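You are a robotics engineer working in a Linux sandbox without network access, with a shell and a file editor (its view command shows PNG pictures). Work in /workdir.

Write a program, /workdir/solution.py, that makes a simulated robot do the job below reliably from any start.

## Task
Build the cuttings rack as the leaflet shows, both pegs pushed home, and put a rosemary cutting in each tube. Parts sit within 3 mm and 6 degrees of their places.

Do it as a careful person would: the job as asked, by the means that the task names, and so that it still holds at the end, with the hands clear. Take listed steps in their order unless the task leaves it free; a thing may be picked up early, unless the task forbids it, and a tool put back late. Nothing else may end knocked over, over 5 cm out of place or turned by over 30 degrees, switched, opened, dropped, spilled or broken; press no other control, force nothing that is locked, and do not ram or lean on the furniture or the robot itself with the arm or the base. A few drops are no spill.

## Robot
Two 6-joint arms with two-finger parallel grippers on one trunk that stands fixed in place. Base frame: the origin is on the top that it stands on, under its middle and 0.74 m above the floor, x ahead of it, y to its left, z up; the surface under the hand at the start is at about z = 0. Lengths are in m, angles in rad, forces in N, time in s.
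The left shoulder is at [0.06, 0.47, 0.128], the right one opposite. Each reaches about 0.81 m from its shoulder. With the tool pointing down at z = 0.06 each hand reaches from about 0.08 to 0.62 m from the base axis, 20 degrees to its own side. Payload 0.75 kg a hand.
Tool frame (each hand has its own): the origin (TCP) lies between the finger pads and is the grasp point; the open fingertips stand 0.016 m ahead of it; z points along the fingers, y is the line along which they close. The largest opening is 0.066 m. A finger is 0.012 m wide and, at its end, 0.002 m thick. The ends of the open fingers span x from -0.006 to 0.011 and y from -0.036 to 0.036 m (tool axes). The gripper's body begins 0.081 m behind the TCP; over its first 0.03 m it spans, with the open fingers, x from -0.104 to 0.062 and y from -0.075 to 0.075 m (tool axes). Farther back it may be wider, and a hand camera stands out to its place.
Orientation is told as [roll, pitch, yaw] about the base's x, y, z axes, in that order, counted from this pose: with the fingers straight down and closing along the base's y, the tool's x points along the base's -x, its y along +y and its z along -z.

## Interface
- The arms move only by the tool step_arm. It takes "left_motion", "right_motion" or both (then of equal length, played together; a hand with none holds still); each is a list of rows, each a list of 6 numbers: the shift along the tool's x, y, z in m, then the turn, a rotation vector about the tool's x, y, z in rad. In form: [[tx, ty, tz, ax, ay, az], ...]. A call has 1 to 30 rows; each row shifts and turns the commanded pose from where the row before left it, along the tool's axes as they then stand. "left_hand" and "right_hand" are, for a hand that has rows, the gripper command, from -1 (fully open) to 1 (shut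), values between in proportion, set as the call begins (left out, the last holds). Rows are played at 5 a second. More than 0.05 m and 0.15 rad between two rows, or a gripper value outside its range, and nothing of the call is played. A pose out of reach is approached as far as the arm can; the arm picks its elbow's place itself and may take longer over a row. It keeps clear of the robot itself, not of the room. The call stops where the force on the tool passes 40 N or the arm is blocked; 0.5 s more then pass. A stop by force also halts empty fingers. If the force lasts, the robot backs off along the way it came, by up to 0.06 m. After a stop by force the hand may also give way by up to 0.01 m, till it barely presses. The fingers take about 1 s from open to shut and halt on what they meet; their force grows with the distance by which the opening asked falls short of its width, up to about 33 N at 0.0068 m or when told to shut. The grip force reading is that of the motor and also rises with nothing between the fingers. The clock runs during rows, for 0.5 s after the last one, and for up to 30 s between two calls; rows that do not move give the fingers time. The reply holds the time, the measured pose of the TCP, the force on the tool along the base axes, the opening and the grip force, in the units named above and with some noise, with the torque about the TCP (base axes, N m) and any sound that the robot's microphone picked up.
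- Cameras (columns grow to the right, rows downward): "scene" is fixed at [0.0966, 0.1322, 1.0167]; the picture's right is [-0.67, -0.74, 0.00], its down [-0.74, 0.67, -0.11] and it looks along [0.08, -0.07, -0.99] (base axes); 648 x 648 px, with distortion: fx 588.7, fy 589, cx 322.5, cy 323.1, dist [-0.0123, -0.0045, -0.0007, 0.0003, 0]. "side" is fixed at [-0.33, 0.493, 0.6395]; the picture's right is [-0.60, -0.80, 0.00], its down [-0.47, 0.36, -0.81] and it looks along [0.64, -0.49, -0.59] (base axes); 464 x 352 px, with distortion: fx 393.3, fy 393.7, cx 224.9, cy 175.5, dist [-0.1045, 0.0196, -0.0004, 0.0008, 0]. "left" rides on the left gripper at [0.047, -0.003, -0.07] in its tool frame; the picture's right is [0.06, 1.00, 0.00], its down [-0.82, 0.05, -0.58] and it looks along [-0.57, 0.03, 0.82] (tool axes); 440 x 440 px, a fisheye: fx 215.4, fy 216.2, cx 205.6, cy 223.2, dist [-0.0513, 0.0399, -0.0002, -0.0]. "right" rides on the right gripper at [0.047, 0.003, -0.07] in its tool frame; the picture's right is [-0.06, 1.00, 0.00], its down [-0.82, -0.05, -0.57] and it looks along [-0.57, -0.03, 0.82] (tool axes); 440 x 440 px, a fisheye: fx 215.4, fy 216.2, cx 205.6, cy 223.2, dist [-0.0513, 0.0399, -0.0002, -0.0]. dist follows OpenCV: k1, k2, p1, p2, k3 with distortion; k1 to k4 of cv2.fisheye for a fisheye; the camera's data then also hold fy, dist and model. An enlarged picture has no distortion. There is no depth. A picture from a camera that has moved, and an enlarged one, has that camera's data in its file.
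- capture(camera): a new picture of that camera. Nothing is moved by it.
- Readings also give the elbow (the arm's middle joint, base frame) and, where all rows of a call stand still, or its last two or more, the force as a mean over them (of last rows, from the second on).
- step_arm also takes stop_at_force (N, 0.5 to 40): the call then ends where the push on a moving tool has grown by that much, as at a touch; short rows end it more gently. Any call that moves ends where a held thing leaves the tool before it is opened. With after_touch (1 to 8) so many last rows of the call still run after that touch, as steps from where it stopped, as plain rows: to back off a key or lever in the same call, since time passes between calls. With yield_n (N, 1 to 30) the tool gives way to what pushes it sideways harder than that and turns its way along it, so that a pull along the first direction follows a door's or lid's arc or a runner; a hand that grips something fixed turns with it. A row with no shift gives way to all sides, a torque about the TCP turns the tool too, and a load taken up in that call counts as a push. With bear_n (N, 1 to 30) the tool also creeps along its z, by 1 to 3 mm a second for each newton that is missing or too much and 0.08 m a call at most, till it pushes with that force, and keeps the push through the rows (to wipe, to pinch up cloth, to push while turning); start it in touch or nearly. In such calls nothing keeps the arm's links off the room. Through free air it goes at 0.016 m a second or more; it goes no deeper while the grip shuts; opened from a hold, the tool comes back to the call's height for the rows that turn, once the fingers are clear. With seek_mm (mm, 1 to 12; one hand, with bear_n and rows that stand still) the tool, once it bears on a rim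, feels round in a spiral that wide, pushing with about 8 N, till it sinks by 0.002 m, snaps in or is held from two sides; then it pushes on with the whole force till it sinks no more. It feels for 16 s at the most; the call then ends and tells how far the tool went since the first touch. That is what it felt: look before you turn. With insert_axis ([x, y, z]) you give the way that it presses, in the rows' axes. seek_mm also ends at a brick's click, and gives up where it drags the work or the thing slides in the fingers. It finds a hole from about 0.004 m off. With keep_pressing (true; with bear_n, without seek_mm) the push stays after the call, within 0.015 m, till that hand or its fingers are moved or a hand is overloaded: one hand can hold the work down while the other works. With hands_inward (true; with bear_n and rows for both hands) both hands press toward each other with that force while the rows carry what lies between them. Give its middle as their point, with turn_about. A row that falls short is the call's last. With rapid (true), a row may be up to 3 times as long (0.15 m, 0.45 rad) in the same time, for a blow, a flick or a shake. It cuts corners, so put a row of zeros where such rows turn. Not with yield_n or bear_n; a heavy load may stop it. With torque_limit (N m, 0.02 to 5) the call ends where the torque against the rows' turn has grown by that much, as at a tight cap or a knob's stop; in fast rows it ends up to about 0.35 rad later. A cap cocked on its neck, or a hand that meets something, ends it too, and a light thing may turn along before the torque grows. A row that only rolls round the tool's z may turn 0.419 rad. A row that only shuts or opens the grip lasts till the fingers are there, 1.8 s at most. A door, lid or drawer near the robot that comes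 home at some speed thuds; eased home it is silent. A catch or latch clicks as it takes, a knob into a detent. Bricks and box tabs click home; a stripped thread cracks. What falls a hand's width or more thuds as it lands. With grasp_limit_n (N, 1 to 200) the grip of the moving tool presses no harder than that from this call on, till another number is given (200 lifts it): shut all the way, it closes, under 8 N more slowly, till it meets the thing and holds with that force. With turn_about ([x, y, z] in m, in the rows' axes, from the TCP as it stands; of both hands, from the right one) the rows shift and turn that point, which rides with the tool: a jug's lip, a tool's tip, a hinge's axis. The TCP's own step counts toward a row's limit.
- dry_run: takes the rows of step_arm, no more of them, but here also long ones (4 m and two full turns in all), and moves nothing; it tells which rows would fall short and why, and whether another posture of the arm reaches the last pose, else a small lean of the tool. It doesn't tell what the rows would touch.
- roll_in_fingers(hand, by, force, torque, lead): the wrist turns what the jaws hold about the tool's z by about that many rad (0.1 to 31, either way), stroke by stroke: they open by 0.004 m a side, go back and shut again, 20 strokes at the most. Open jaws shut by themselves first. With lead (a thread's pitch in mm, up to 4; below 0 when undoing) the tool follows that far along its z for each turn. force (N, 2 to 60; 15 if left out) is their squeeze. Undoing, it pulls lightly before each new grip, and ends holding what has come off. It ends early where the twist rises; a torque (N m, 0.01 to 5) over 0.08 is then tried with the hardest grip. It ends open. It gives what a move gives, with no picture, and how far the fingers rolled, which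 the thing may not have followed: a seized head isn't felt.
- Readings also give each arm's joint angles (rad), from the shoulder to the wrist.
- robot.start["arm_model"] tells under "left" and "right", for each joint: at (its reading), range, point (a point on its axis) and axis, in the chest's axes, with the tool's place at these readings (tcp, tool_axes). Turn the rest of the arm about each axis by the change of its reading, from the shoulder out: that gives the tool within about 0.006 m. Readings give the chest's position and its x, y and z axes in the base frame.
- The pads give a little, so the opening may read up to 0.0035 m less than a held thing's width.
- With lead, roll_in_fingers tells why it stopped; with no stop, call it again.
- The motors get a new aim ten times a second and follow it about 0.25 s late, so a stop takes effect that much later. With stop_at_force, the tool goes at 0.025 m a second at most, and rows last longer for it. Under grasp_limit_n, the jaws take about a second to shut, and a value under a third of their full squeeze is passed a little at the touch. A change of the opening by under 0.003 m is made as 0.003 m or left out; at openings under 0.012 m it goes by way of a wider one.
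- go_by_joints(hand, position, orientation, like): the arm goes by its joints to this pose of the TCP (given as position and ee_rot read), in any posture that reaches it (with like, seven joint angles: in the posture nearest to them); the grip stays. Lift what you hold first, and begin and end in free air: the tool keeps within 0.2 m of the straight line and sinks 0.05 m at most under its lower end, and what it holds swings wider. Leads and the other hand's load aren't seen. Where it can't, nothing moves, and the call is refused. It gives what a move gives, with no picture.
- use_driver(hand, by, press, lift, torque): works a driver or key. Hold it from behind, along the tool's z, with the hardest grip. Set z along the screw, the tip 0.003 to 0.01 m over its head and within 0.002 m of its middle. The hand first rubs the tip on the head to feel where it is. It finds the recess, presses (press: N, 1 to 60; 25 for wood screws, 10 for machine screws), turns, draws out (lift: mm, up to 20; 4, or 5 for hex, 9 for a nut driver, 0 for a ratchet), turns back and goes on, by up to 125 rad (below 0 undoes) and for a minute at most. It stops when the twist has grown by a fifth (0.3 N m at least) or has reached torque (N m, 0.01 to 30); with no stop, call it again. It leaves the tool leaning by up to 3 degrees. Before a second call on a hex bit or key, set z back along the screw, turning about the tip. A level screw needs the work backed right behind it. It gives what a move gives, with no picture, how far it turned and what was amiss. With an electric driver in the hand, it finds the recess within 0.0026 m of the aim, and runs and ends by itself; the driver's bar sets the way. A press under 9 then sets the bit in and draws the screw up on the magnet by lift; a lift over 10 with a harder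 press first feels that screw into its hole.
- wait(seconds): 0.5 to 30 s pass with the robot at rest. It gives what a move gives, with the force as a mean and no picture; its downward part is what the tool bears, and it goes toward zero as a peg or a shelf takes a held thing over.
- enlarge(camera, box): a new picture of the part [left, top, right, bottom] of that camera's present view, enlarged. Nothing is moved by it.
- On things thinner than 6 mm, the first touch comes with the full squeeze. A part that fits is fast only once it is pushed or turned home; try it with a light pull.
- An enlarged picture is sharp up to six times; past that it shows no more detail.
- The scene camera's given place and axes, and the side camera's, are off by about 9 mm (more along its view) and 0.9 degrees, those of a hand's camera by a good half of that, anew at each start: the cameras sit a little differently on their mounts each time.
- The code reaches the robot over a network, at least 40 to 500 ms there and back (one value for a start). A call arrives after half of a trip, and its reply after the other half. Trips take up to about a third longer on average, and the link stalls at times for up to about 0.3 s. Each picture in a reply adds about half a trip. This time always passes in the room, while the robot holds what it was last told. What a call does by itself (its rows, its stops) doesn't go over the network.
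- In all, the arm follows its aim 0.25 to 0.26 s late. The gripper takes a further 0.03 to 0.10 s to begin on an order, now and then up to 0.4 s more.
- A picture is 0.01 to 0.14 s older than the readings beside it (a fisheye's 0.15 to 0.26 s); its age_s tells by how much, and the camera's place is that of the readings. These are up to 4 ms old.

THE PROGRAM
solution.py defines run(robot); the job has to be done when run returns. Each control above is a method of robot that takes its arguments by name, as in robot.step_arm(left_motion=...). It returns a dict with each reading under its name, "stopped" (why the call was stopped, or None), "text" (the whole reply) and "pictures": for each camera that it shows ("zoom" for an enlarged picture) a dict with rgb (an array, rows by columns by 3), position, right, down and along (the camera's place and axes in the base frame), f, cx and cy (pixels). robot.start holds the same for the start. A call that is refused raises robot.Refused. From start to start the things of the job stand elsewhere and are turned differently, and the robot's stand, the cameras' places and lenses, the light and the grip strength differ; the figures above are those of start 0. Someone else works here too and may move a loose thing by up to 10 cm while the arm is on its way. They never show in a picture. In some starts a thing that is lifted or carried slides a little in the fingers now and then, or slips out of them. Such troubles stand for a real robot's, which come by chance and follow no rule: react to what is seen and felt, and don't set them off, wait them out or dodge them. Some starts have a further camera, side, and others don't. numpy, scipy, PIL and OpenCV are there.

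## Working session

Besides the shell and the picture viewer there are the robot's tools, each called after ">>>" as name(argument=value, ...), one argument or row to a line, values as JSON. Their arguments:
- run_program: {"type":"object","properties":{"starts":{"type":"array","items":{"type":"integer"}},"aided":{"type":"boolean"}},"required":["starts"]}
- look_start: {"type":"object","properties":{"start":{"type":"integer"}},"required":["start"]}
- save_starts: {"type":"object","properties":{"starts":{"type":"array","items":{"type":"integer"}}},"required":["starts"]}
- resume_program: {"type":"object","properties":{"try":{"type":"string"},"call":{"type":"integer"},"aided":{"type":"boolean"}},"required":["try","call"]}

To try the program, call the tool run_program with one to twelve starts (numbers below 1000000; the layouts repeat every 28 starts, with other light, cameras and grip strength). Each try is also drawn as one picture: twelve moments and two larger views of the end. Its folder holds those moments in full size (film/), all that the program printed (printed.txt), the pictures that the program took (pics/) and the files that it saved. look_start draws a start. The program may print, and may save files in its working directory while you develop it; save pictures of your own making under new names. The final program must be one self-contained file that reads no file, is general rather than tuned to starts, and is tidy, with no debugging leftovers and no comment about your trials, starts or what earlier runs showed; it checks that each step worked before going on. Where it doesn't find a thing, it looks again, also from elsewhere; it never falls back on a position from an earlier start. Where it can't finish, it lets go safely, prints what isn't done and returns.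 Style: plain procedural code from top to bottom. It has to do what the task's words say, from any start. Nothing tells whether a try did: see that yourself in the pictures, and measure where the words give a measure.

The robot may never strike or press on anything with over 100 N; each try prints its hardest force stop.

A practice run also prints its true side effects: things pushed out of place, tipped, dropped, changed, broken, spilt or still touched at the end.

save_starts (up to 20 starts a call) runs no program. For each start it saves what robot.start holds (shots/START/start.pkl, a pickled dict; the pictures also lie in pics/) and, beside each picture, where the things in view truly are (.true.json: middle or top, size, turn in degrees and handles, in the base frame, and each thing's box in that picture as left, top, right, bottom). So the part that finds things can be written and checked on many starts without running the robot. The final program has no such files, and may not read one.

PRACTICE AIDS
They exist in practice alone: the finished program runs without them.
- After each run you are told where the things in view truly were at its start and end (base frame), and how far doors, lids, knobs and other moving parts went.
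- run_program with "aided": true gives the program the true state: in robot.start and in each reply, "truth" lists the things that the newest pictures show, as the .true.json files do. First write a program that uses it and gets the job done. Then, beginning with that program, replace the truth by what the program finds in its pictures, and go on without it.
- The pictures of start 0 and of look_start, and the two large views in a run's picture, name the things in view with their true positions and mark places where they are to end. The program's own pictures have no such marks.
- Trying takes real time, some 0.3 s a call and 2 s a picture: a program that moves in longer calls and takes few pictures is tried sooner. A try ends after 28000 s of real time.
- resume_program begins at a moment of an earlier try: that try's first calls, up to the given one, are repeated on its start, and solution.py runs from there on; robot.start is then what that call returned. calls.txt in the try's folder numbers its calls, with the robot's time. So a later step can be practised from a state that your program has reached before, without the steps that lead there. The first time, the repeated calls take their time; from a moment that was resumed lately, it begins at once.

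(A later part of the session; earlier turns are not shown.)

```bash
cd /workdir; cat src/p3*.py src/p4*.py
```

```text
# ---------------------------------------------------------------- pictures and edge fitting

def make_picture(data):
    """A picture with its lens and its camera's given pose; blinds are the (shape, pose) that ride in front of it."""
    u, _, v = np.linalg.svd(np.column_stack([data["right"], data["down"], data["along"]]))
    return Record(rgb=data["rgb"], focus=np.array([data["f"], data.get("fy", data["f"])]),
                  centre=np.array([data["cx"], data["cy"]]), model=data.get("model"), dist=data.get("dist"),
                  camera=pose(u @ v, data["position"]), blinds=[], cache={})


def to_pixel(pic, X):
    """Pixels of points that are given in the camera's frame."""
    k = pic.dist
    if pic.model == "fisheye":
        r = norm(X[..., :2])[..., None] + 1e-12
        t = np.arctan2(r, X[..., 2:])
        flat = X[..., :2] / r * t * np.polyval([k[3], k[2], k[1], k[0], 1], t * t)
    else:
        flat = X[..., :2] / np.maximum(X[..., 2:], 1e-6)
        if pic.model:
            flat = flat * np.polyval([k[4], k[1], k[0], 1], np.minimum(norm(flat)[..., None] ** 2, 2))
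    return flat * pic.focus + pic.centre


def project(pic, points):
    return to_pixel(pic, apply(inv(pic.camera), points))


def on_plane(pic, pixel, z):
    """The point at height z that shows at a pixel."""
    flat = (np.asarray(pixel, float) - pic.centre) / pic.focus
    t = norm(flat) + 1e-9
    ray = pic.camera[:3, :3] @ (np.append(flat / t * np.sin(t), np.cos(t)) if pic.model == "fisheye" else [*flat, 1])
    return pic.camera[:3, 3] + ray * (z - pic.camera[2, 3]) / min(ray[2], -0.01)


def in_picture(pic, pixels, margin=4):
    inside = ((pixels > margin) & (pixels < np.array(pic.rgb.shape[1::-1]) - 1 - margin)).all(-1)
    return inside & (norm(pixels - pic.centre) < 1.04 * pic.focus[0]) if pic.model == "fisheye" else inside


def sample(image, pixels):
    grid = np.asarray(pixels, np.float32)
    return cv2.remap(image, grid[..., 0], grid[..., 1], cv2.INTER_LINEAR, borderMode=cv2.BORDER_REPLICATE)


def cut_out(pic, point, radius, pixel_size=0.0):
    """The part of a picture around a point, scaled down where its pixels are finer than pixel_size there."""
    per_metre = pic.focus[0] / norm(point - pic.camera[:3, 3])
    middle, half, size = project(pic, point), 1.3 * radius * per_metre, np.array(pic.rgb.shape[1::-1])
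    low, high = np.clip(middle - half, 0, size - 16).astype(int), np.clip(middle + half, 16, size).astype(int)
    rgb = pic.rgb[low[1]:max(high[1], low[1] + 16), low[0]:max(high[0], low[0] + 16)]
    scale = 1 / max(1.0, pixel_size * per_metre)
    rgb = cv2.resize(rgb, None, fx=scale, fy=scale, interpolation=cv2.INTER_AREA)
    return Record(**{**vars(pic), "rgb": rgb, "focus": pic.focus * scale,
                     "centre": (pic.centre - low + 0.5) * scale - 0.5, "cache": {}})


def tone(pic):
    """The picture with even contrast in light and shade, and its colours stressed."""
    if "tone" not in pic.cache:
        value = np.sqrt(pic.rgb.astype(np.float32) + 6)
        value *= 10 / np.percentile(value, 75)
        grey = value.mean(2, keepdims=True)
        pic.cache["tone"] = cv2.GaussianBlur(grey, (0, 0), 0.6)[..., None] + 2.5 * cv2.GaussianBlur(value - grey, (0, 0), 1)
    return pic.cache["tone"]


def edge_maps(pic, blur):
    """For eight directions, how much of an edge across that direction lies within about blur pixels."""
    if "edges" not in pic.cache:
        gx, gy = (cv2.Sobel(tone(pic), cv2.CV_32F, *order, scale=0.125) for order in ((1, 0), (0, 1)))
        xx, xy, yy = ((a * b).mean(2) for a, b in ((gx, gx), (gx, gy), (gy, gy)))
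        pic.cache["edges"] = []
        for c, s in [(float(np.cos(a)), float(np.sin(a))) for a in np.arange(8) * np.pi / 8]:
            across = np.maximum(xx * c * c + 2 * xy * c * s + yy * s * s, 0)
            edge = np.maximum(np.sqrt(across) - 1.7 * np.sqrt(np.maximum(xx + yy - across, 0)), 0) ** 2
            pic.cache["edges"].append(edge / (edge + 0.04))
    if pic.cache.get("blur") != blur:
        disc = cv2.getStructuringElement(cv2.MORPH_ELLIPSE, (2 * (blur // 2) + 1,) * 2)
        maps = [cv2.GaussianBlur(cv2.dilate(edges, disc), (0, 0), 0.6 * blur) for edges in pic.cache["edges"]]
        pic.cache.update(blur=blur, maps=np.array(maps))
    return pic.cache["maps"]


def in_sight(pic, points, others):
    """Which points the picture shows, with neither the fingers nor the other things in the way."""
    seen = in_picture(pic, project(pic, points))
    for shape, T in [*((blind, pic.camera @ at) for blind, at in pic.blinds), *others]:
        seen &= ~hidden(shape, apply(inv(T), points), apply(inv(T), pic.camera[:3, 3]), 0.002)
    return seen


def visible_edges(pic, camera, shape, T, others):
    """The edge points of the shape at T that the camera sees: the points, their pixels and the edges' normals."""
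    points, ways = outline(shape, apply(inv(T), camera[:3, 3]))
    seen = inv(camera) @ T
    X = apply(seen, points)
    pixels = to_pixel(pic, X)
    along = to_pixel(pic, apply(seen, points + 1e-4 * ways)) - pixels
    keep = np.flatnonzero((X[:, 2] > 0.01) & in_picture(pic, pixels) & (norm(along) > 2.5e-5 * pic.focus[0] / norm(X)))
    blinds = [(blind, camera @ at) for blind, at in pic.blinds]
    for other, at in [(shape, T), *blinds, *others]:
        skin = 0.0004 if at is T else 0.002
        keep = keep[~hidden(other, apply(inv(at) @ T, points[keep]), apply(inv(at), camera[:3, 3]), skin)]
    return points[keep], pixels[keep], unit(along[keep])[:, ::-1] * [1, -1]


def direction_index(normals):
    return np.round(np.arctan2(normals[:, 1], normals[:, 0]) * 8 / np.pi).astype(int) % 8


def linearise(views, place, x):
    """The visible edges of each view (picture, shape, things in the way), and how their pixels move with x.

    place(x) gives the camera's and the shape's pose for each view; x counts in units of its expected spread.
    """
    moved, found = [place(x + 0.01 * change) for change in np.eye(len(x))], []
    for k, ((pic, shape, others), (camera, T)) in enumerate(zip(views, place(x))):
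        points, pixels, normals = visible_edges(pic, camera, shape, T, others)
        if len(points):
            slope = [(to_pixel(pic, apply(inv(m[k][0]) @ m[k][1], points)) - pixels) / 0.01 for m in moved]
            found.append(Record(pic=pic, pixels=pixels, normals=normals, slope=np.stack(slope, -1)))
    return found


def search(views, place, x, count=1200):
    """Coarse fit: a shrinking cloud of guesses is scored against ever sharper edge maps."""
    rng, found = np.random.default_rng(0), linearise(views, place, x)
    total = sum(len(edges.pixels) for edges in found)
    if total < 15:
        return x
    for edges in found:
        keep = np.linspace(0, len(edges.pixels) - 1, int(np.ceil(len(edges.pixels) * min(1, 300 / total)))).astype(int)
        edges.pixels, edges.slope, edges.index = edges.pixels[keep], edges.slope[keep], direction_index(edges.normals[keep])
    slope = np.vstack([edges.slope for edges in found])
    gains, axes = np.linalg.eigh(np.einsum("nij,nik->jk", slope, slope) / len(slope))
    cloud = best = np.vstack([np.zeros(len(x)), rng.normal(size=(3 * count, len(x)))])
    for blur in [b for b in (8, 5, 5, 3, 3, 2, 2, 1, 1) if b <= max(1, np.sqrt(gains.sum()) / 2.5)]:
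        score = -0.002 * ((cloud + x) ** 2).sum(1)
        for edges in found:
            maps = edge_maps(edges.pic, blur)
            at = edges.pixels + 0.5 + (cloud @ edges.slope.reshape(-1, len(x)).T).reshape(len(cloud), -1, 2)
            at = np.clip(at, 0, np.array(maps.shape[:0:-1]) - 1).astype(int)
            score += maps[edges.index, at[..., 1], at[..., 0]].sum(1) / len(slope)
        best = cloud[np.argsort(-score)[:count // 30]]
        jitter = rng.normal(size=(count, len(x))) * np.minimum(0.7 * blur / np.sqrt(np.abs(gains) + 1e-9), 0.5) @ axes.T
        cloud = np.vstack([best, best[rng.integers(len(best), size=count)] + jitter * rng.uniform(0.3, 1.2, (count, 1))])
    return x + best[0]


def contrasts(image, edges, steps):
    """How fast an image changes at the steps along each edge point's normal."""
    normals = edges.normals[:, None]
    line = edges.pixels[:, None] + np.r_[steps[0] - 0.5, steps, steps[-1] + 0.5][:, None] * normals
    profile = sum(sample(image, line + aside * normals[..., ::-1] * [1, -1]) for aside in (-1.5, 0, 1.5)) / 3
    contrast = np.sqrt(((profile[:, 2:] - profile[:, :-2]) ** 2).mean(2))
    a, b, c = contrast[:, :-2], contrast[:, 1:-1], contrast[:, 2:]
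    return ((b >= a) & (b > c)) * b, steps[1:-1] + np.clip(0.25 * (a - c) / np.minimum(a - 2 * b + c, -1e-9), -1, 1)


def edge_offsets(edges, window):
    """Along each normal: how far off the likeliest edge within the window lies, and its strength.

    The edge is picked by tone, then located in linear light, where blur does not shift it.
    """
    if "linear" not in edges.pic.cache:
        edges.pic.cache["linear"] = cv2.GaussianBlur((edges.pic.rgb / np.float32(255)) ** 2, (0, 0), 0.6)
    steps, rows = np.arange(-np.ceil(2 * window) - 1, np.ceil(2 * window) + 1.5, 0.5), np.arange(len(edges.pixels))
    strength, rough = contrasts(tone(edges.pic), edges, steps)
    best = (strength / (strength + 0.4) * np.exp(-0.5 * (steps[1:-1] / window) ** 2)).argmax(1)
    peak, fine = contrasts(edges.pic.cache["linear"], edges, steps)
    rough = rough[rows, best]
    peak *= np.abs(fine - rough[:, None]) < 1
    return np.where(peak.max(1) > 0, fine[rows, peak.argmax(1)], rough), strength[rows, best]


def polish(views, place, x, windows=(3, 2, 1.5, 1.0)):
    """Fine fit by robust least squares. Gives x, its covariance and the share of the edges that truly show."""
    result = Record(x=x, covariance=np.eye(len(x)), support=0.0, count=0)
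    for window in windows:
        found = linearise(views, place, x)
        if not found:
            break
        A = np.vstack([np.einsum("ni,nij->nj", edges.normals, edges.slope) for edges in found])
        offset, strength = np.hstack([edge_offsets(edges, window) for edges in found])
        step = np.zeros(len(x))
        for _ in range(4):
            weight = strength ** 2 / (strength ** 2 + 0.03) / (1 + ((offset - A @ step) / (0.6 * window)) ** 2) ** 2 / 2.25
            covariance = np.linalg.inv((A.T * weight) @ A + np.eye(len(x)))
            step = covariance @ (A.T @ (weight * offset) - x)
        x = x + step
        support = np.mean(strength ** 2 / (strength ** 2 + 0.02) * np.exp(-((offset - A @ step) / 0.9) ** 2))
        result = Record(x=x, covariance=covariance, support=support, count=len(offset))
    return result


# ---------------------------------------------------------------- keeping clear

WIDEST = 0.066
GRID_LOW, GRID_STEP, GRID_SIZE = np.array([0.18, -0.6, 0.005]), 0.01, (55, 115, 29)


def standing(job, but=()):
    """The parts whose place on the table or in the rack is known."""
    return [part for part in job.parts if part.state in ("loose", "set") and not any(part is other for other in but)]


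def solids(job, but=()):
    return [(part.shape, part.pose) for part in standing(job, but)]


def arm_balls(arm, q, opening, load=None):
    """Balls (x, y, z, radius) that cover the arm; load is a held part's shape and its pose in the tool."""
    tool, (shoulder, _, elbow, wrist, *_) = tool_pose(arm, q), chain(arm, q)[2]
    points = [apply(T, FINGER_POINTS) for T in finger_poses(tool, opening)]
    if load:
        points.append(apply(tool @ load[1], np.vstack([load[0].points[::12], load[0].corners[::7]])))
    links = np.vstack([np.linspace(shoulder, elbow, 8)[5:], np.linspace(elbow, wrist, 8)[1:-1]])
    return np.vstack([np.insert(np.vstack(points), 3, 0, 1), np.insert(links, 3, 0.035, 1),
                      np.column_stack([apply(tool, GRIPPER_BALLS[:, :3]), GRIPPER_BALLS[:, 3]])])


def gaps(job, balls, but=()):
    """For each ball, its distance from the table, from the known things and from unknown clutter."""
    centres, radii, known = balls[:, :3], balls[:, 3], np.full(len(balls), 0.03)
    fixed = [(MAST, np.eye(4))] + [(ARM_STAND, pose(p=arm.shoulder * [1, 1, 0])) for arm in job.arms]
    for shape, T in solids(job, but) + fixed:
        local = apply(inv(T), centres)
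        near = np.maximum(shape.low - local, local - shape.high).max(1) < radii + 0.03
        if near.any():
            known[near] = np.minimum(known[near], outside(shape.solids, local[near]) - radii[near])
    clutter = map_coordinates(job.clutter, ((centres - GRID_LOW) / GRID_STEP).T, order=1, cval=1.0) - radii
    return centres[:, 2] - radii, known, clutter


def path_length(arm, a, b):
    """How many rows a move takes at full pace."""
    A, B = chain(arm, a)[0], chain(arm, b)[0]
    return max(norm(B[:3, 3] - A[:3, 3]) / 0.036, norm(rotvec(A[:3, :3].T @ B[:3, :3])) / 0.12, np.abs(b - a).max() / 0.12)


def route(job, arm, goal):
    """Joint waypoints to the goal that keep the arm and its load clear, raised where that is needed."""
    rng, best = np.random.default_rng(0), (np.inf, None)
    load = arm.held and (arm.held.shape, arm.in_tool)
    for trial in range(60):
        lifts = [rng.uniform([0, -0.6, -0.35, 0, -0.1, 0], [0, 0, 0.45, 0, 0.3, 0]) * min(1, trial / 15) for _ in "ab"]
        points = [arm.q] + [np.clip(q + lift, JOINT_LOW + 0.1, JOINT_HIGH) for q, lift in zip((arm.q, goal), lifts) if trial]
        legs = [(a, b, path_length(arm, a, b)) for a, b in zip(points, points[1:] + [goal])]
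        cost = sum(length for _, _, length in legs)
        if cost < best[0]:
            path = [q for a, b, length in legs for q in np.linspace(a, b, int(2 * length) + 2)[1:]]
            table, known, clutter = gaps(job, np.vstack([arm_balls(arm, q, arm.opening, load) for q in path]))
            known, clutter = (gap.reshape(len(path), -1).min(1) for gap in (np.minimum(table, known), clutter))
            cost += 3e5 * (np.maximum(0, 0.022 - known) ** 2).sum() + 3e4 * (np.maximum(0, 0.02 - clutter) ** 2).sum()
            best = min(best, (cost, points[1:] + [goal]), key=lambda option: option[0])
            if cost < 1.3 * path_length(arm, arm.q, goal) + 4:
                break
    return best[1]


# ---------------------------------------------------------------- moving

def read_pose(reply, arm):
    turn = Rotation.from_euler("xyz", reply[arm.name + "_ee_rot"]).as_matrix()
    return pose(turn @ DOWN, reply[arm.name + "_position"])


def note(job, reply):
    """Takes over the readings of a reply. The tool's pose is read more finely than the joints are."""
    for arm in job.arms:
        coarse, fine = np.delete(reply[arm.name + "_joint angles"], 2), plain_joints(arm, read_pose(reply, arm))
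        arm.q = fine if np.abs(fine - coarse).max() < 0.1 else coarse
        arm.opening = reply[arm.name + "_opening"]
    return reply


def make_arm(start, name, side):
    arm = Record(name=name, side=side, shoulder=np.array([0.06, -0.47 * side, 0.128]), errors=np.zeros(18),
                 way=np.zeros(6), bias=np.zeros(6), held=None, in_tool=None, parked=False, anchored=False)
    arm.q = arm.aim = arm.command = plain_joints(arm, read_pose(start, arm))
    arm.opening = start[name + "_opening"]
    arm.mount = inv(read_pose(start, arm)) @ make_picture(start["pictures"][name]).camera
    return arm


def timed(arm, waypoints, pace):
    """One set of joint angles for each row along the waypoints, easing in and out."""
    fine = np.vstack([waypoints[:1]] + [np.linspace(a, b, 5)[1:] for a, b in zip(waypoints, waypoints[1:])])
    marks = np.cumsum([0] + [path_length(arm, a, b) + 1e-9 for a, b in zip(fine, fine[1:])])
    count = int(marks[-1] / pace) + 3
    speed = np.minimum(np.minimum(np.arange(count) + 0.7, np.arange(count)[::-1] + 0.4) / 2, 1)
    at = np.cumsum([0, *speed]) / speed.sum() * marks[-1]
    return np.column_stack([np.interp(at, marks, column) for column in fine.T])


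def rows_to(arm, command):
    """The rows that take the arm's command to new joint angles."""
    count = int(path_length(arm, arm.command, command) / 1.2) + 1
    poses = [chain(arm, q)[0] for q in np.linspace(arm.command, command, count + 1)]
    arm.command = command
    return [[*step[:3, 3].tolist(), *rotvec(step[:3, :3]).tolist()] for step in map(np.matmul, map(inv, poses), poses[1:])]


def play(job, arm, rows, **options):
    for first in range(0, len(rows), 30):
        reply = note(job, job.robot.step_arm(**{arm.name + "_motion": rows[first:first + 30]}, **options))
        if reply["stopped"]:
            arm.aim, arm.command, arm.way, arm.anchored = arm.q, arm.q, np.zeros(6), False
            raise Setback(f"the {arm.name} arm was stopped: {reply['stopped']}")


def anchor(job, arm):
    """Sets the command by an absolute pose, as rows only tell changes."""
    command = arm.q + lead(arm, arm.q, 0)
    T = chain(arm, command)[0]
    try:
        note(job, job.robot.go_by_joints(hand=arm.name, position=T[:3, 3].tolist(),
                                         orientation=Rotation.from_matrix(T[:3, :3] @ DOWN).as_euler("xyz").tolist()))
        arm.command, arm.way, arm.bias, arm.anchored = command, np.zeros(6), np.zeros(6), True
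    except job.robot.Refused:
        pass


def drive(job, arm, waypoints, pace=1.0, touching=False, **options):
    """Moves along joint waypoints. In free air, what the joints fall short by is made up for in the next move."""
    path, rows = timed(arm, [arm.aim if touching else arm.q, *waypoints], pace), []
    moving = np.abs(path - path[0]).max(0) > 0.002
    for q, ahead in zip(path, [*path[1:], path[-1]]):
        arm.way = moving * np.clip(arm.way + (ahead - q) / 0.001, -1, 1)
        rows += rows_to(arm, q + lead(arm, q, arm.way) + arm.bias)
    arm.aim, arm.parked = path[-1], False
    play(job, arm, rows + [[0.0] * 6], **options)
    if not touching:
        arm.bias = np.clip(arm.bias + 0.6 * np.abs(arm.way) * (arm.aim - arm.q), -0.04, 0.04)


def straight(arm, A, B):
    """Joint waypoints along the straight line from tool pose A to B."""
    count = int(norm(B[:3, 3] - A[:3, 3]) / 0.015 + norm(rotvec(A[:3, :3].T @ B[:3, :3])) / 0.15) + 1
    waypoints = [joints_for(arm, between(A, B, (k + 1) / count)) for k in range(count)]
    if any(q is None or np.abs(q - last).max() > 1 for q, last in zip(waypoints, [arm.q, *waypoints])):
        raise Setback(f"the {arm.name} arm cannot follow a straight line there")
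    return waypoints


def slide(job, arm, T, pace=0.4, touching=False, **options):
    """Moves the tool in a straight line."""
    drive(job, arm, straight(arm, tool_pose(arm, arm.aim if touching else arm.q), T), pace, touching, **options)


def set_fingers(job, arm, opening, **options):
    play(job, arm, [[0.0] * 6], **{arm.name + "_hand": float(1 - 2 * min(opening, WIDEST) / WIDEST)}, **options)


def park(job, arm):
    """Takes the arm out to its own side, clear of the work and of the scene camera's view."""
    if not arm.parked:
        aside = pose(rz(-0.6 * arm.side) @ DOWN, (0.25, -0.6 * arm.side, 0.32))
        drive(job, arm, route(job, arm, plain_joints(arm, aside)))
        if not arm.anchored:
            anchor(job, arm)
        arm.parked = True


def travel(job, arm, q):
    """Takes the arm to a posture through free air, once the other arm is out of the way."""
    for other in job.arms:
        if other is not arm:
            park(job, other)
    if not arm.anchored:
        anchor(job, arm)
    drive(job, arm, route(job, arm, q))
```

```bash
cd /workdir; cat src/p5*.py src/p6*.py src/p7*.py
```

```text
# ---------------------------------------------------------------- taking pictures

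def hand_picture(job, arm, around=None, radius=0.0):
    """A picture from the hand, whole or enlarged around a point, with the camera's calibrated pose."""
    if around is None:
        pic = make_picture(job.robot.capture(camera=arm.name)["pictures"][arm.name])
    else:
        lens = Record(**{**vars(job.lenses[arm.name]), "camera": tool_pose(arm) @ arm.mount})
        half = float(np.clip(radius * lens.focus[0] / norm(around - lens.camera[:3, 3]), 40, 140))
        middle = np.clip(project(lens, around), half, np.array(lens.rgb.shape[1::-1]) - half)
        box = [int(v) for v in (*(middle - half), *(middle + half))]
        pic = make_picture(job.robot.enlarge(camera=arm.name, box=box)["pictures"]["zoom"])
    pic.q, pic.opening = arm.q, arm.opening
    return seat(arm, pic)


def seat(arm, pic):
    """Gives a hand's picture the camera pose that the calibration tells, and the fingers in front of it."""
    pic.camera = tool_pose(arm, pic.q) @ arm.mount
    pic.blinds = [(FINGER_SHAPE, T) for T in finger_poses(inv(arm.mount), pic.opening - 0.001)]
    return pic


def scene_picture(job):
    """The scene camera's view with both arms aside, joined from four enlarged pictures."""
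    for arm in job.arms:
        park(job, arm)
    lens = job.lenses["scene"]
    height, width = lens.rgb.shape[:2]
    whole = Record(rgb=np.zeros((2 * height, 2 * width, 3), np.float32), focus=2 * lens.focus, centre=2 * lens.centre,
                   model=None, dist=None, camera=lens.camera, blinds=[], cache={})
    weights = np.zeros_like(whole.rgb[..., :1]) + 1e-6
    for left, top in ((0, 0), (0.47, 0), (0, 0.47), (0.47, 0.47)):
        box = [int(v) for v in (left * width, top * height, (left + 0.53) * width, (top + 0.53) * height)]
        tile = make_picture(job.robot.enlarge(camera="scene", box=box)["pictures"]["zoom"])
        scale = whole.focus / tile.focus
        warp = np.column_stack([np.diag(scale), whole.centre - scale * tile.centre])
        fade = np.outer(*(np.minimum(np.arange(n), np.arange(n)[::-1]) for n in tile.rgb.shape[:2])).astype(np.float32)
        fade = cv2.warpAffine(fade, warp, (2 * width, 2 * height))[..., None]
        whole.rgb += fade * cv2.warpAffine(tile.rgb, warp, (2 * width, 2 * height), flags=cv2.INTER_CUBIC,
                                           borderMode=cv2.BORDER_REPLICATE)
        weights += fade
    whole.rgb = (whole.rgb / weights).round().astype(np.uint8)
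    return whole


# ---------------------------------------------------------------- finding things

def middle_of(shape, T):
    return apply(T, (shape.low + shape.high) / 2)


def size_of(shape):
    return norm(shape.high - shape.low) / 2


def views_of(pics, things, others, margin=0.02):
    """A view for each picture and each thing (shape, pose), with whatever may hide that thing."""
    return [(cut_out(pic, middle_of(shape, T), size_of(shape) + margin), shape,
             [*others, *(other for other in things if other[1] is not T)]) for pic in pics for shape, T in things]


def fit_things(pics, things, others, spread, frame=None):
    """Fits things as one rigid body. spread is the doubt in shift and turn, along the axes of the frame."""
    frame = pose(p=middle_of(*things[0])) if frame is None else frame
    views = views_of(pics, things, others, 0.015 + 3 * max(spread[:3]))

    def change(x):
        return frame @ small(x * spread) @ inv(frame)

    def place(x):
        moved = change(x)
        return [(pic.camera, moved @ T) for pic in pics for _, T in things]

    fit = polish(views, place, search(views, place, np.zeros(6)))
    fit.change = change(fit.x)
    return fit


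def doubt(across, height, tilt, turn):
    return np.array([across, across, height, tilt, tilt, turn])


def sweep(pic, shape, rest, spots, reach, count):
    """The best matches of a shape that lies in the pose rest, turned any way, within reach of the spots."""
    size, matches = size_of(shape), []
    turns = np.arange(0, 2 * np.pi, 0.075 if size > 0.1 else 0.17)
    for spot in spots:
        near = cut_out(pic, spot, reach + size, 0.003 if size > 0.1 else 0.0012)
        half = int(reach * near.focus[0] / norm(spot - near.camera[:3, 3])) + 1
        maps = np.pad(edge_maps(near, 2), ((0, 0), (half, half), (half, half)))
        windows = np.lib.stride_tricks.sliding_window_view(maps, (2 * half + 1,) * 2, (1, 2))
        for turn in turns:
            T = pose(rz(turn), spot) @ rest
            points, pixels, normals = visible_edges(near, near.camera, shape, T, [])
            if len(points) > 0.15 * len(shape.points):
                every = slice(None, None, len(points) // 90 + 1)
                score = windows[direction_index(normals[every]), *(pixels[every, ::-1].T + 0.5).astype(int)].mean(0)
                row, column = np.unravel_index(score.argmax(), score.shape)
                middle = apply(T, points).mean(0)
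                moved = on_plane(near, project(near, middle) + [column - half, row - half], middle[2])
                matches.append((score.max(), shifted(T, moved - middle)))
    best = []
    for score, T in sorted(matches, key=lambda match: -match[0]):
        ends = apply(T, [shape.low, shape.high])
        if len(best) < count and all(norm(apply(other, [shape.low, shape.high]) - ends).max() > 0.3 * size for _, other in best):
            best.append((score, T))
    return best


def grid(low, high, step, z=0.0):
    """Spots that cover a rectangle."""
    xs, ys = (np.linspace(a, b, 2 * int(np.ceil((b - a) / step)) + 1)[1::2] for a, b in zip(low, high))
    return [np.array([x, y, z]) for x in xs for y in ys]


def lying(kind, turn, height):
    """A part's pose when it lies with its middle over the origin."""
    return shifted(pose(turn), UP * height - turn @ middle_of(SHAPES[kind], np.eye(4)))


RESTS = {kind: np.eye(4) for kind in ("base", "rail", "tube holder", "cutting holder")}
RESTS.update({kind: lying(kind, ry(np.pi / 2), height)
              for kind, height in (("upright", 0.008), ("peg", 0.01), ("tube", 0.0125), ("cutting", 0.0145))})
STOCKED = {("tube holder", "upright"): [(30, 60, 24)], ("cutting holder", "upright"): [(-30, 60, 34)],
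           ("tube holder", "tube"): [(-30, y, 4) for y in STOCK],
           ("cutting holder", "cutting"): [(30, y, 50) for y in STOCK]}
WANTED = {"base": 1, "cutting holder": 1, "tube holder": 1, "rail": 1, "upright": 2, "peg": 2, "tube": 4, "cutting": 4}
ENOUGH = {"base": 0.6, "cutting holder": 0.6, "tube holder": 0.6, "rail": 0.6, "upright": 0.4, "peg": 0.5, "tube": 0.25,
          "cutting": 0.35}
TABLE = (0.0, -0.55), (0.6, 0.6)


def chroma(pic):
    """How much redder and how much bluer than green each pixel is, counted from the colour of the table."""
    if "chroma" not in pic.cache:
        value = np.log(cv2.GaussianBlur(pic.rgb.astype(np.float32), (0, 0), 0.8) + 4)
        tint = value[..., ::2] - value[..., 1:2]
        pixels = project(pic, np.array(grid((0.05, -0.3), (0.45, 0.45), 0.01)))
        pixels = pixels[in_picture(pic, pixels)]
        table = sample(tint, pixels[None])[0] if len(pixels) > 20 else tint.reshape(-1, 2)
        warm = table[:, 0] - table[:, 1]
        pic.cache["chroma"] = tint - np.median(table[warm >= np.median(warm)], 0)
    return pic.cache["chroma"]


def greenery(pic):
    red, blue = np.moveaxis(chroma(pic), 2, 0)
    return np.clip((-red - 0.5 * np.maximum(blue, 0) - 0.15) / 0.15, 0, 1)


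def leafy(pic, T, others):
    """How well the colours bear out a cutting at T: green where its leaves are and none on its cork."""
    share = []
    for heights, radius in ((np.linspace(0.02, 0.048, 8), 0.004), (np.linspace(-0.004, 0.01, 4), 0.006)):
        points = apply(T, [(x * radius, y * radius, z) for z in heights for x, y in ((1, 0), (0, 1), (-1, 0), (0, -1))])
        seen = in_sight(pic, points, others)
        share.append(sample(greenery(pic), project(pic, points[seen])[None]).mean() if seen.sum() > 5 else 0.3)
    return float(np.clip(share[0] / 0.35, 0, 1) * np.clip(1.3 - 2 * share[1], 0, 1))


def green_spots(pic):
    """Places on the table with about as much green as a cutting has."""
    green = cv2.morphologyEx((greenery(pic) > 0.5).astype(np.uint8), cv2.MORPH_CLOSE, np.ones((5, 5), np.uint8))
    _, _, stats, middles = cv2.connectedComponentsWithStats(green)
    spots = [(on_plane(pic, middle, 0.015), area) for middle, area in zip(middles[1:], stats[1:, 4])]
    return [spot * [1, 1, 0] for spot, area in spots if (spot[:2] > TABLE[0]).all() and (spot[:2] < TABLE[1]).all()
            and 4e-5 < area * (norm(spot - pic.camera[:3, 3]) / pic.focus[0]) ** 2 < 2.5e-3]


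def collides(job, shape, T):
    """Whether a part at T would take up room that a known part takes."""
    middle = (shape.low + shape.high) / 2
    points = apply(T, middle + 0.7 * (shape.points[::5] - middle))
    for other, at in solids(job):
        local = apply(inv(at), points)
        inside = outside(other.solids, local) < 0
        if other.holes and other is not shape:
            inside &= outside(other.holes, local) > 0
        if inside.mean() > 0.25:
            return True
    return False


def appraise(job, pics, kind, T, spread, but=()):
    """Fits a part near T. Gives how well the pictures bear it out, and its pose."""
    others = solids(job, but)
    fit = fit_things(pics, [(SHAPES[kind], T)], others, spread)
    T, score = fit.change @ T, fit.support * min(1, fit.count / 40)
    return score * (max(leafy(pic, T, others) for pic in pics) if kind == "cutting" else 1), T


def guesses(job, pic, kind):
    """Batches of poses in which a part may be, from the likeliest to a search of the whole table."""
    shape, holders = SHAPES[kind], [part for part in standing(job) if part.kind.endswith("holder")]
    yield [part.pose for part in job.parts if part.kind == kind and part.state == "lost"]
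    yield [holder.pose @ pose(p=np.array(at) * MM) for holder in holders for at in STOCKED.get((holder.kind, kind), [])]
    if kind == "cutting":
        yield [T for spot in green_spots(pic) for _, T in sweep(pic, shape, RESTS[kind], [spot], 0.04, 4)]
    if kind == "peg":
        tops = [apply(holder.pose, spot) for holder in holders
                for spot in grid((-0.07, -0.13), (0.07, 0.13), 0.14, holder.shape.high[2])]
        yield [T for _, T in sweep(pic, shape, RESTS[kind], tops, 0.07, 6)]
    spots = [spot for spot in grid(*TABLE, 0.17) if in_picture(pic, project(pic, spot))]
    yield [T for _, T in sweep(pic, shape, RESTS[kind], spots, 0.085, 8)]


def make_part(kind, T):
    """A part is loose, held, set or lost; tried lists the arms and grips that have had a go at it."""
    return Record(kind=kind, shape=SHAPES[kind], pose=T, state="loose", tried=[])


def loose(job, kind):
    return [part for part in job.parts if part.kind == kind and part.state == "loose"]


def count_of(job, kind):
    return sum(part.kind == kind and part.state != "lost" for part in job.parts)


def find(job, pic, kind):
    """Adds the parts of a kind that are missing and that the picture shows."""
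    shape = SHAPES[kind]
    for batch in guesses(job, pic, kind) if count_of(job, kind) < WANTED[kind] else ():
        spread = doubt(0.003, job.height_doubt, 0.003, 0.04 if size_of(shape) > 0.1 else 0.08)
        fits = [appraise(job, [pic], kind, T, spread) for T in batch if not collides(job, shape, T)]
        for score, T in sorted(fits, key=lambda fit: -fit[0]):
            DEBUG(kind, score, T)
            if score > ENOUGH[kind] and not collides(job, shape, T):
                job.parts.append(make_part(kind, T))
                if count_of(job, kind) == WANTED[kind]:
                    return


def level_scene_camera(job, pic):
    """Corrects the scene camera's height and tilt, from the big flat parts all lying on one table."""
    plates, given = standing(job), pic.camera
    tops = [apply(part.pose, UP * part.shape.high[2]) for part in plates]
    views = [(cut_out(pic, top, 0.18), part.shape, [(MAST, np.eye(4))]) for part, top in zip(plates, tops)]
    table = np.median([part.pose[2, 3] for part in plates])

    def place(x):
        turn, eye, placed = rot([0.016 * x[0], 0.016 * x[1], 0]), given[:3, 3] + UP * (0.006 * x[2] - table), []
        for part, top, own in zip(plates, tops, x[3:].reshape(-1, 3)):
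            ray, height = turn @ (top - given[:3, 3]), part.shape.high[2]
            spot = eye + ray * (height - eye[2]) / ray[2] + [*0.002 * own[:2], -height]
            placed.append((pose(turn @ given[:3, :3], eye), pose(rz(heading(part.pose) + 0.01 * own[2]), spot)))
        return placed

    fit = polish(views, place, np.zeros(3 + 3 * len(plates)), (3, 2, 2, 1.5, 1, 1))
    for part, (camera, T) in zip(plates, place(fit.x)):
        part.pose, pic.camera = T, camera
    job.lenses["scene"].camera, job.height_doubt = pic.camera, 0.001


# ---------------------------------------------------------------- calibrating

def camera_slope(arm, q):
    """How the tool's pose, in its own frame, changes with each of the arm's errors."""
    back = inv(tool_pose(arm, q))
    changes = [back @ tool_pose(arm, q, arm.errors + change) for change in 1e-4 * np.eye(18)]
    return np.array([[*T[:3, 3], *rotvec(T[:3, :3])] for T in changes]).T / 1e-4


POSE_NOISE = np.diag([0.0004] * 3 + [0.0012] * 3) ** 2


def calibration_postures(job, arm, count, rng):
    """Postures that look at the base from above and that together tell the most about the arm's errors."""
    options = []
    for _ in range(3000):
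        turn = rz(arm.side * rng.uniform(-0.3, 1.9)) @ ry(-rng.uniform(-0.1, 1.1)) @ DOWN @ rz(rng.uniform(-np.pi, np.pi))
        target = job.base.pose[:3, 3] + [rng.uniform(0, 0.08), -arm.side * rng.uniform(0, 0.2), 0]
        T = pose(turn, target - turn @ [-0.1, 0, 1] * rng.uniform(0.2, 0.34))
        q = joints_for(arm, T)
        if q is not None and strain(q) < 0.8 and T[2, 3] > 0.2 and len(options) < 80:
            _, known, clutter = gaps(job, arm_balls(arm, q, WIDEST))
            if known.min() > 0.029 and T[0, 3] < 0.4:
                options.append((q, camera_slope(arm, q)))
    spread, chosen = np.diag(ARM_ERRORS ** 2), []
    for _ in range(min(count, len(options))):
        gains = [np.linalg.slogdet(J @ spread @ J.T + POSE_NOISE)[1] for _, J in options]
        q, J = options.pop(int(np.argmax(gains)))
        spread = spread - spread @ J.T @ np.linalg.solve(J @ spread @ J.T + POSE_NOISE, J @ spread)
        chosen.append(q)
    ordered = [arm.q]
    while chosen:
        ordered.append(chosen.pop(int(np.argmin([path_length(arm, ordered[-1], q) for q in chosen]))))
    return ordered[1:]


def fit_mount(arm, pics):
    """Finds where the camera sits on the hand, from how it sees the fingertips."""
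    shape, spread = fingertip_shape(pics[0].opening), doubt(0.0045, 0.0045, 0.007, 0.007)
    views = [(Record(**{**vars(pic), "blinds": []}), shape, []) for pic in pics]

    def place(x):
        return [(arm.mount @ small(x * spread), np.eye(4))] * len(views)

    fit = polish(views, place, search(views, place, np.zeros(6)))
    arm.mount = place(fit.x)[0][0]
    return fit.support


def learn_from(job, arm, pic):
    """One Kalman step on the arm's errors, from where a picture shows the big parts. Tells whether it fitted."""
    J, tool = camera_slope(arm, pic.q), tool_pose(arm, pic.q)
    root = np.linalg.cholesky(J @ arm.spread @ J.T + POSE_NOISE)
    things = [(part.shape, part.pose) for part in standing(job) if size_of(part.shape) > 0.1]
    others = solids(job)
    views = [(seat(arm, pic), shape, [other for other in others if other[1] is not T]) for shape, T in things]

    def place(x):
        camera = tool @ small(root @ x) @ arm.mount
        return [(camera, T) for _, T in things]

    fit = polish(views, place, search(views, place, search(views, place, np.zeros(6)), 600))
    DEBUG('learn', fit.support, fit.count, fit.x)
    if fit.support < 0.5 or fit.count < 80 or norm(fit.x) > 7:
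        return False
    gain = arm.spread @ J.T @ np.linalg.inv(root).T
    arm.errors = arm.errors + gain @ fit.x
    arm.spread = arm.spread - gain @ (np.eye(6) - fit.covariance) @ gain.T
    return True


def calibrate(job, arm):
    """Looks at the table from several postures and fits the arm's errors. Gives the pictures."""
    pics, rng = [], np.random.default_rng(0)
    for _ in range(3):
        for q in calibration_postures(job, arm, 8, rng):
            travel(job, arm, q)
            pics.append(hand_picture(job, arm))
        fit_mount(arm, pics)
        for _ in range(2):
            arm.spread = np.diag(ARM_ERRORS ** 2)
            good = [pic for pic in pics if learn_from(job, arm, pic)]
        if len(good) >= 6:
            return [seat(arm, pic) for pic in good]
    raise Setback(f"the {arm.name} hand's pictures do not match the table")


def free_depth(job, pic):
    """For each pixel, how far the view is known to be free: to the bare table, to a known part or not at all."""
    light, (red, blue) = pic.rgb.max(2), np.moveaxis(chroma(pic), 2, 0)
    wood = (red > -0.1) & (blue < 0.14) & (light > 0.25 * np.percentile(light, 75))
    patch = np.ones((pic.rgb.shape[0] // 130 * 2 + 1,) * 2, np.uint8)
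    depth = cv2.morphologyEx(9 * wood.astype(np.float32), cv2.MORPH_OPEN, patch)
    parts = [apply(inv(pic.camera) @ T, shape.corners) for shape, T in solids(job)]
    covers = sorted([(norm(X).max() + GRID_STEP, X) for X in parts if X[:, 2].min() > 0.02], key=lambda cover: -cover[0])
    for far, X in covers + [(0.0, apply(T, shape.corners)) for shape, T in pic.blinds]:
        cv2.fillConvexPoly(depth, cv2.convexHull(to_pixel(pic, X).round().astype(np.int32)), far)
    return cv2.erode(cv2.morphologyEx(depth, cv2.MORPH_CLOSE, patch), np.ones((3, 3), np.uint8))


def map_clutter(job, pics):
    """Distances to whatever else stands on the table: all room that the pictures do not show to be free."""
    points = GRID_LOW + GRID_STEP * np.moveaxis(np.indices(GRID_SIZE), 0, -1).reshape(-1, 3)
    votes = np.zeros(len(points))
    for pic in pics:
        pixels = project(pic, points)
        seen = in_picture(pic, pixels)
        free = free_depth(job, pic)[tuple(pixels[seen].round().astype(int).T[::-1])]
        votes[seen] += (norm(points[seen] - pic.camera[:3, 3]) < free) * (1 if pic.blinds else 2)
    filled = np.logical_and.accumulate(votes.reshape(GRID_SIZE) < 2, 2)
    job.clutter = GRID_STEP * np.where(filled, 0.5 - distance_transform_edt(filled), distance_transform_edt(~filled) - 0.5)


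def face_the_lettering(job, pics):
    """Turns the base's frame so that its lettered side, from which the leaflet shows the pegs going in, is at -y."""
    contrast = {-1: [], 1: []}
    for pic in pics:
        eye = apply(inv(job.base.pose), pic.camera[:3, 3])
        side = int(np.sign(eye[1]))
        face = np.array([(x, 0.045 * side, z) for x in np.arange(-0.07, 0.07, 0.001) for z in np.arange(0.007, 0.018, 0.002)])
        points = apply(job.base.pose, face)
        seen = in_sight(pic, points, solids(job, [job.base]))
        if seen.mean() > 0.6 and side * unit(eye - face.mean(0))[1] > 0.3:
            light = sample(pic.rgb.mean(2, dtype=np.float32), project(pic, points[seen])[None]) + 10
            contrast[side].append(np.percentile(light, 92) / np.percentile(light, 25))
    DEBUG('letters', contrast)
    near, far = (np.median(contrast[side] + [1.35]) for side in (-1, 1))
    if far > near:
        job.base.pose = job.base.pose @ pose(rz(np.pi))
```

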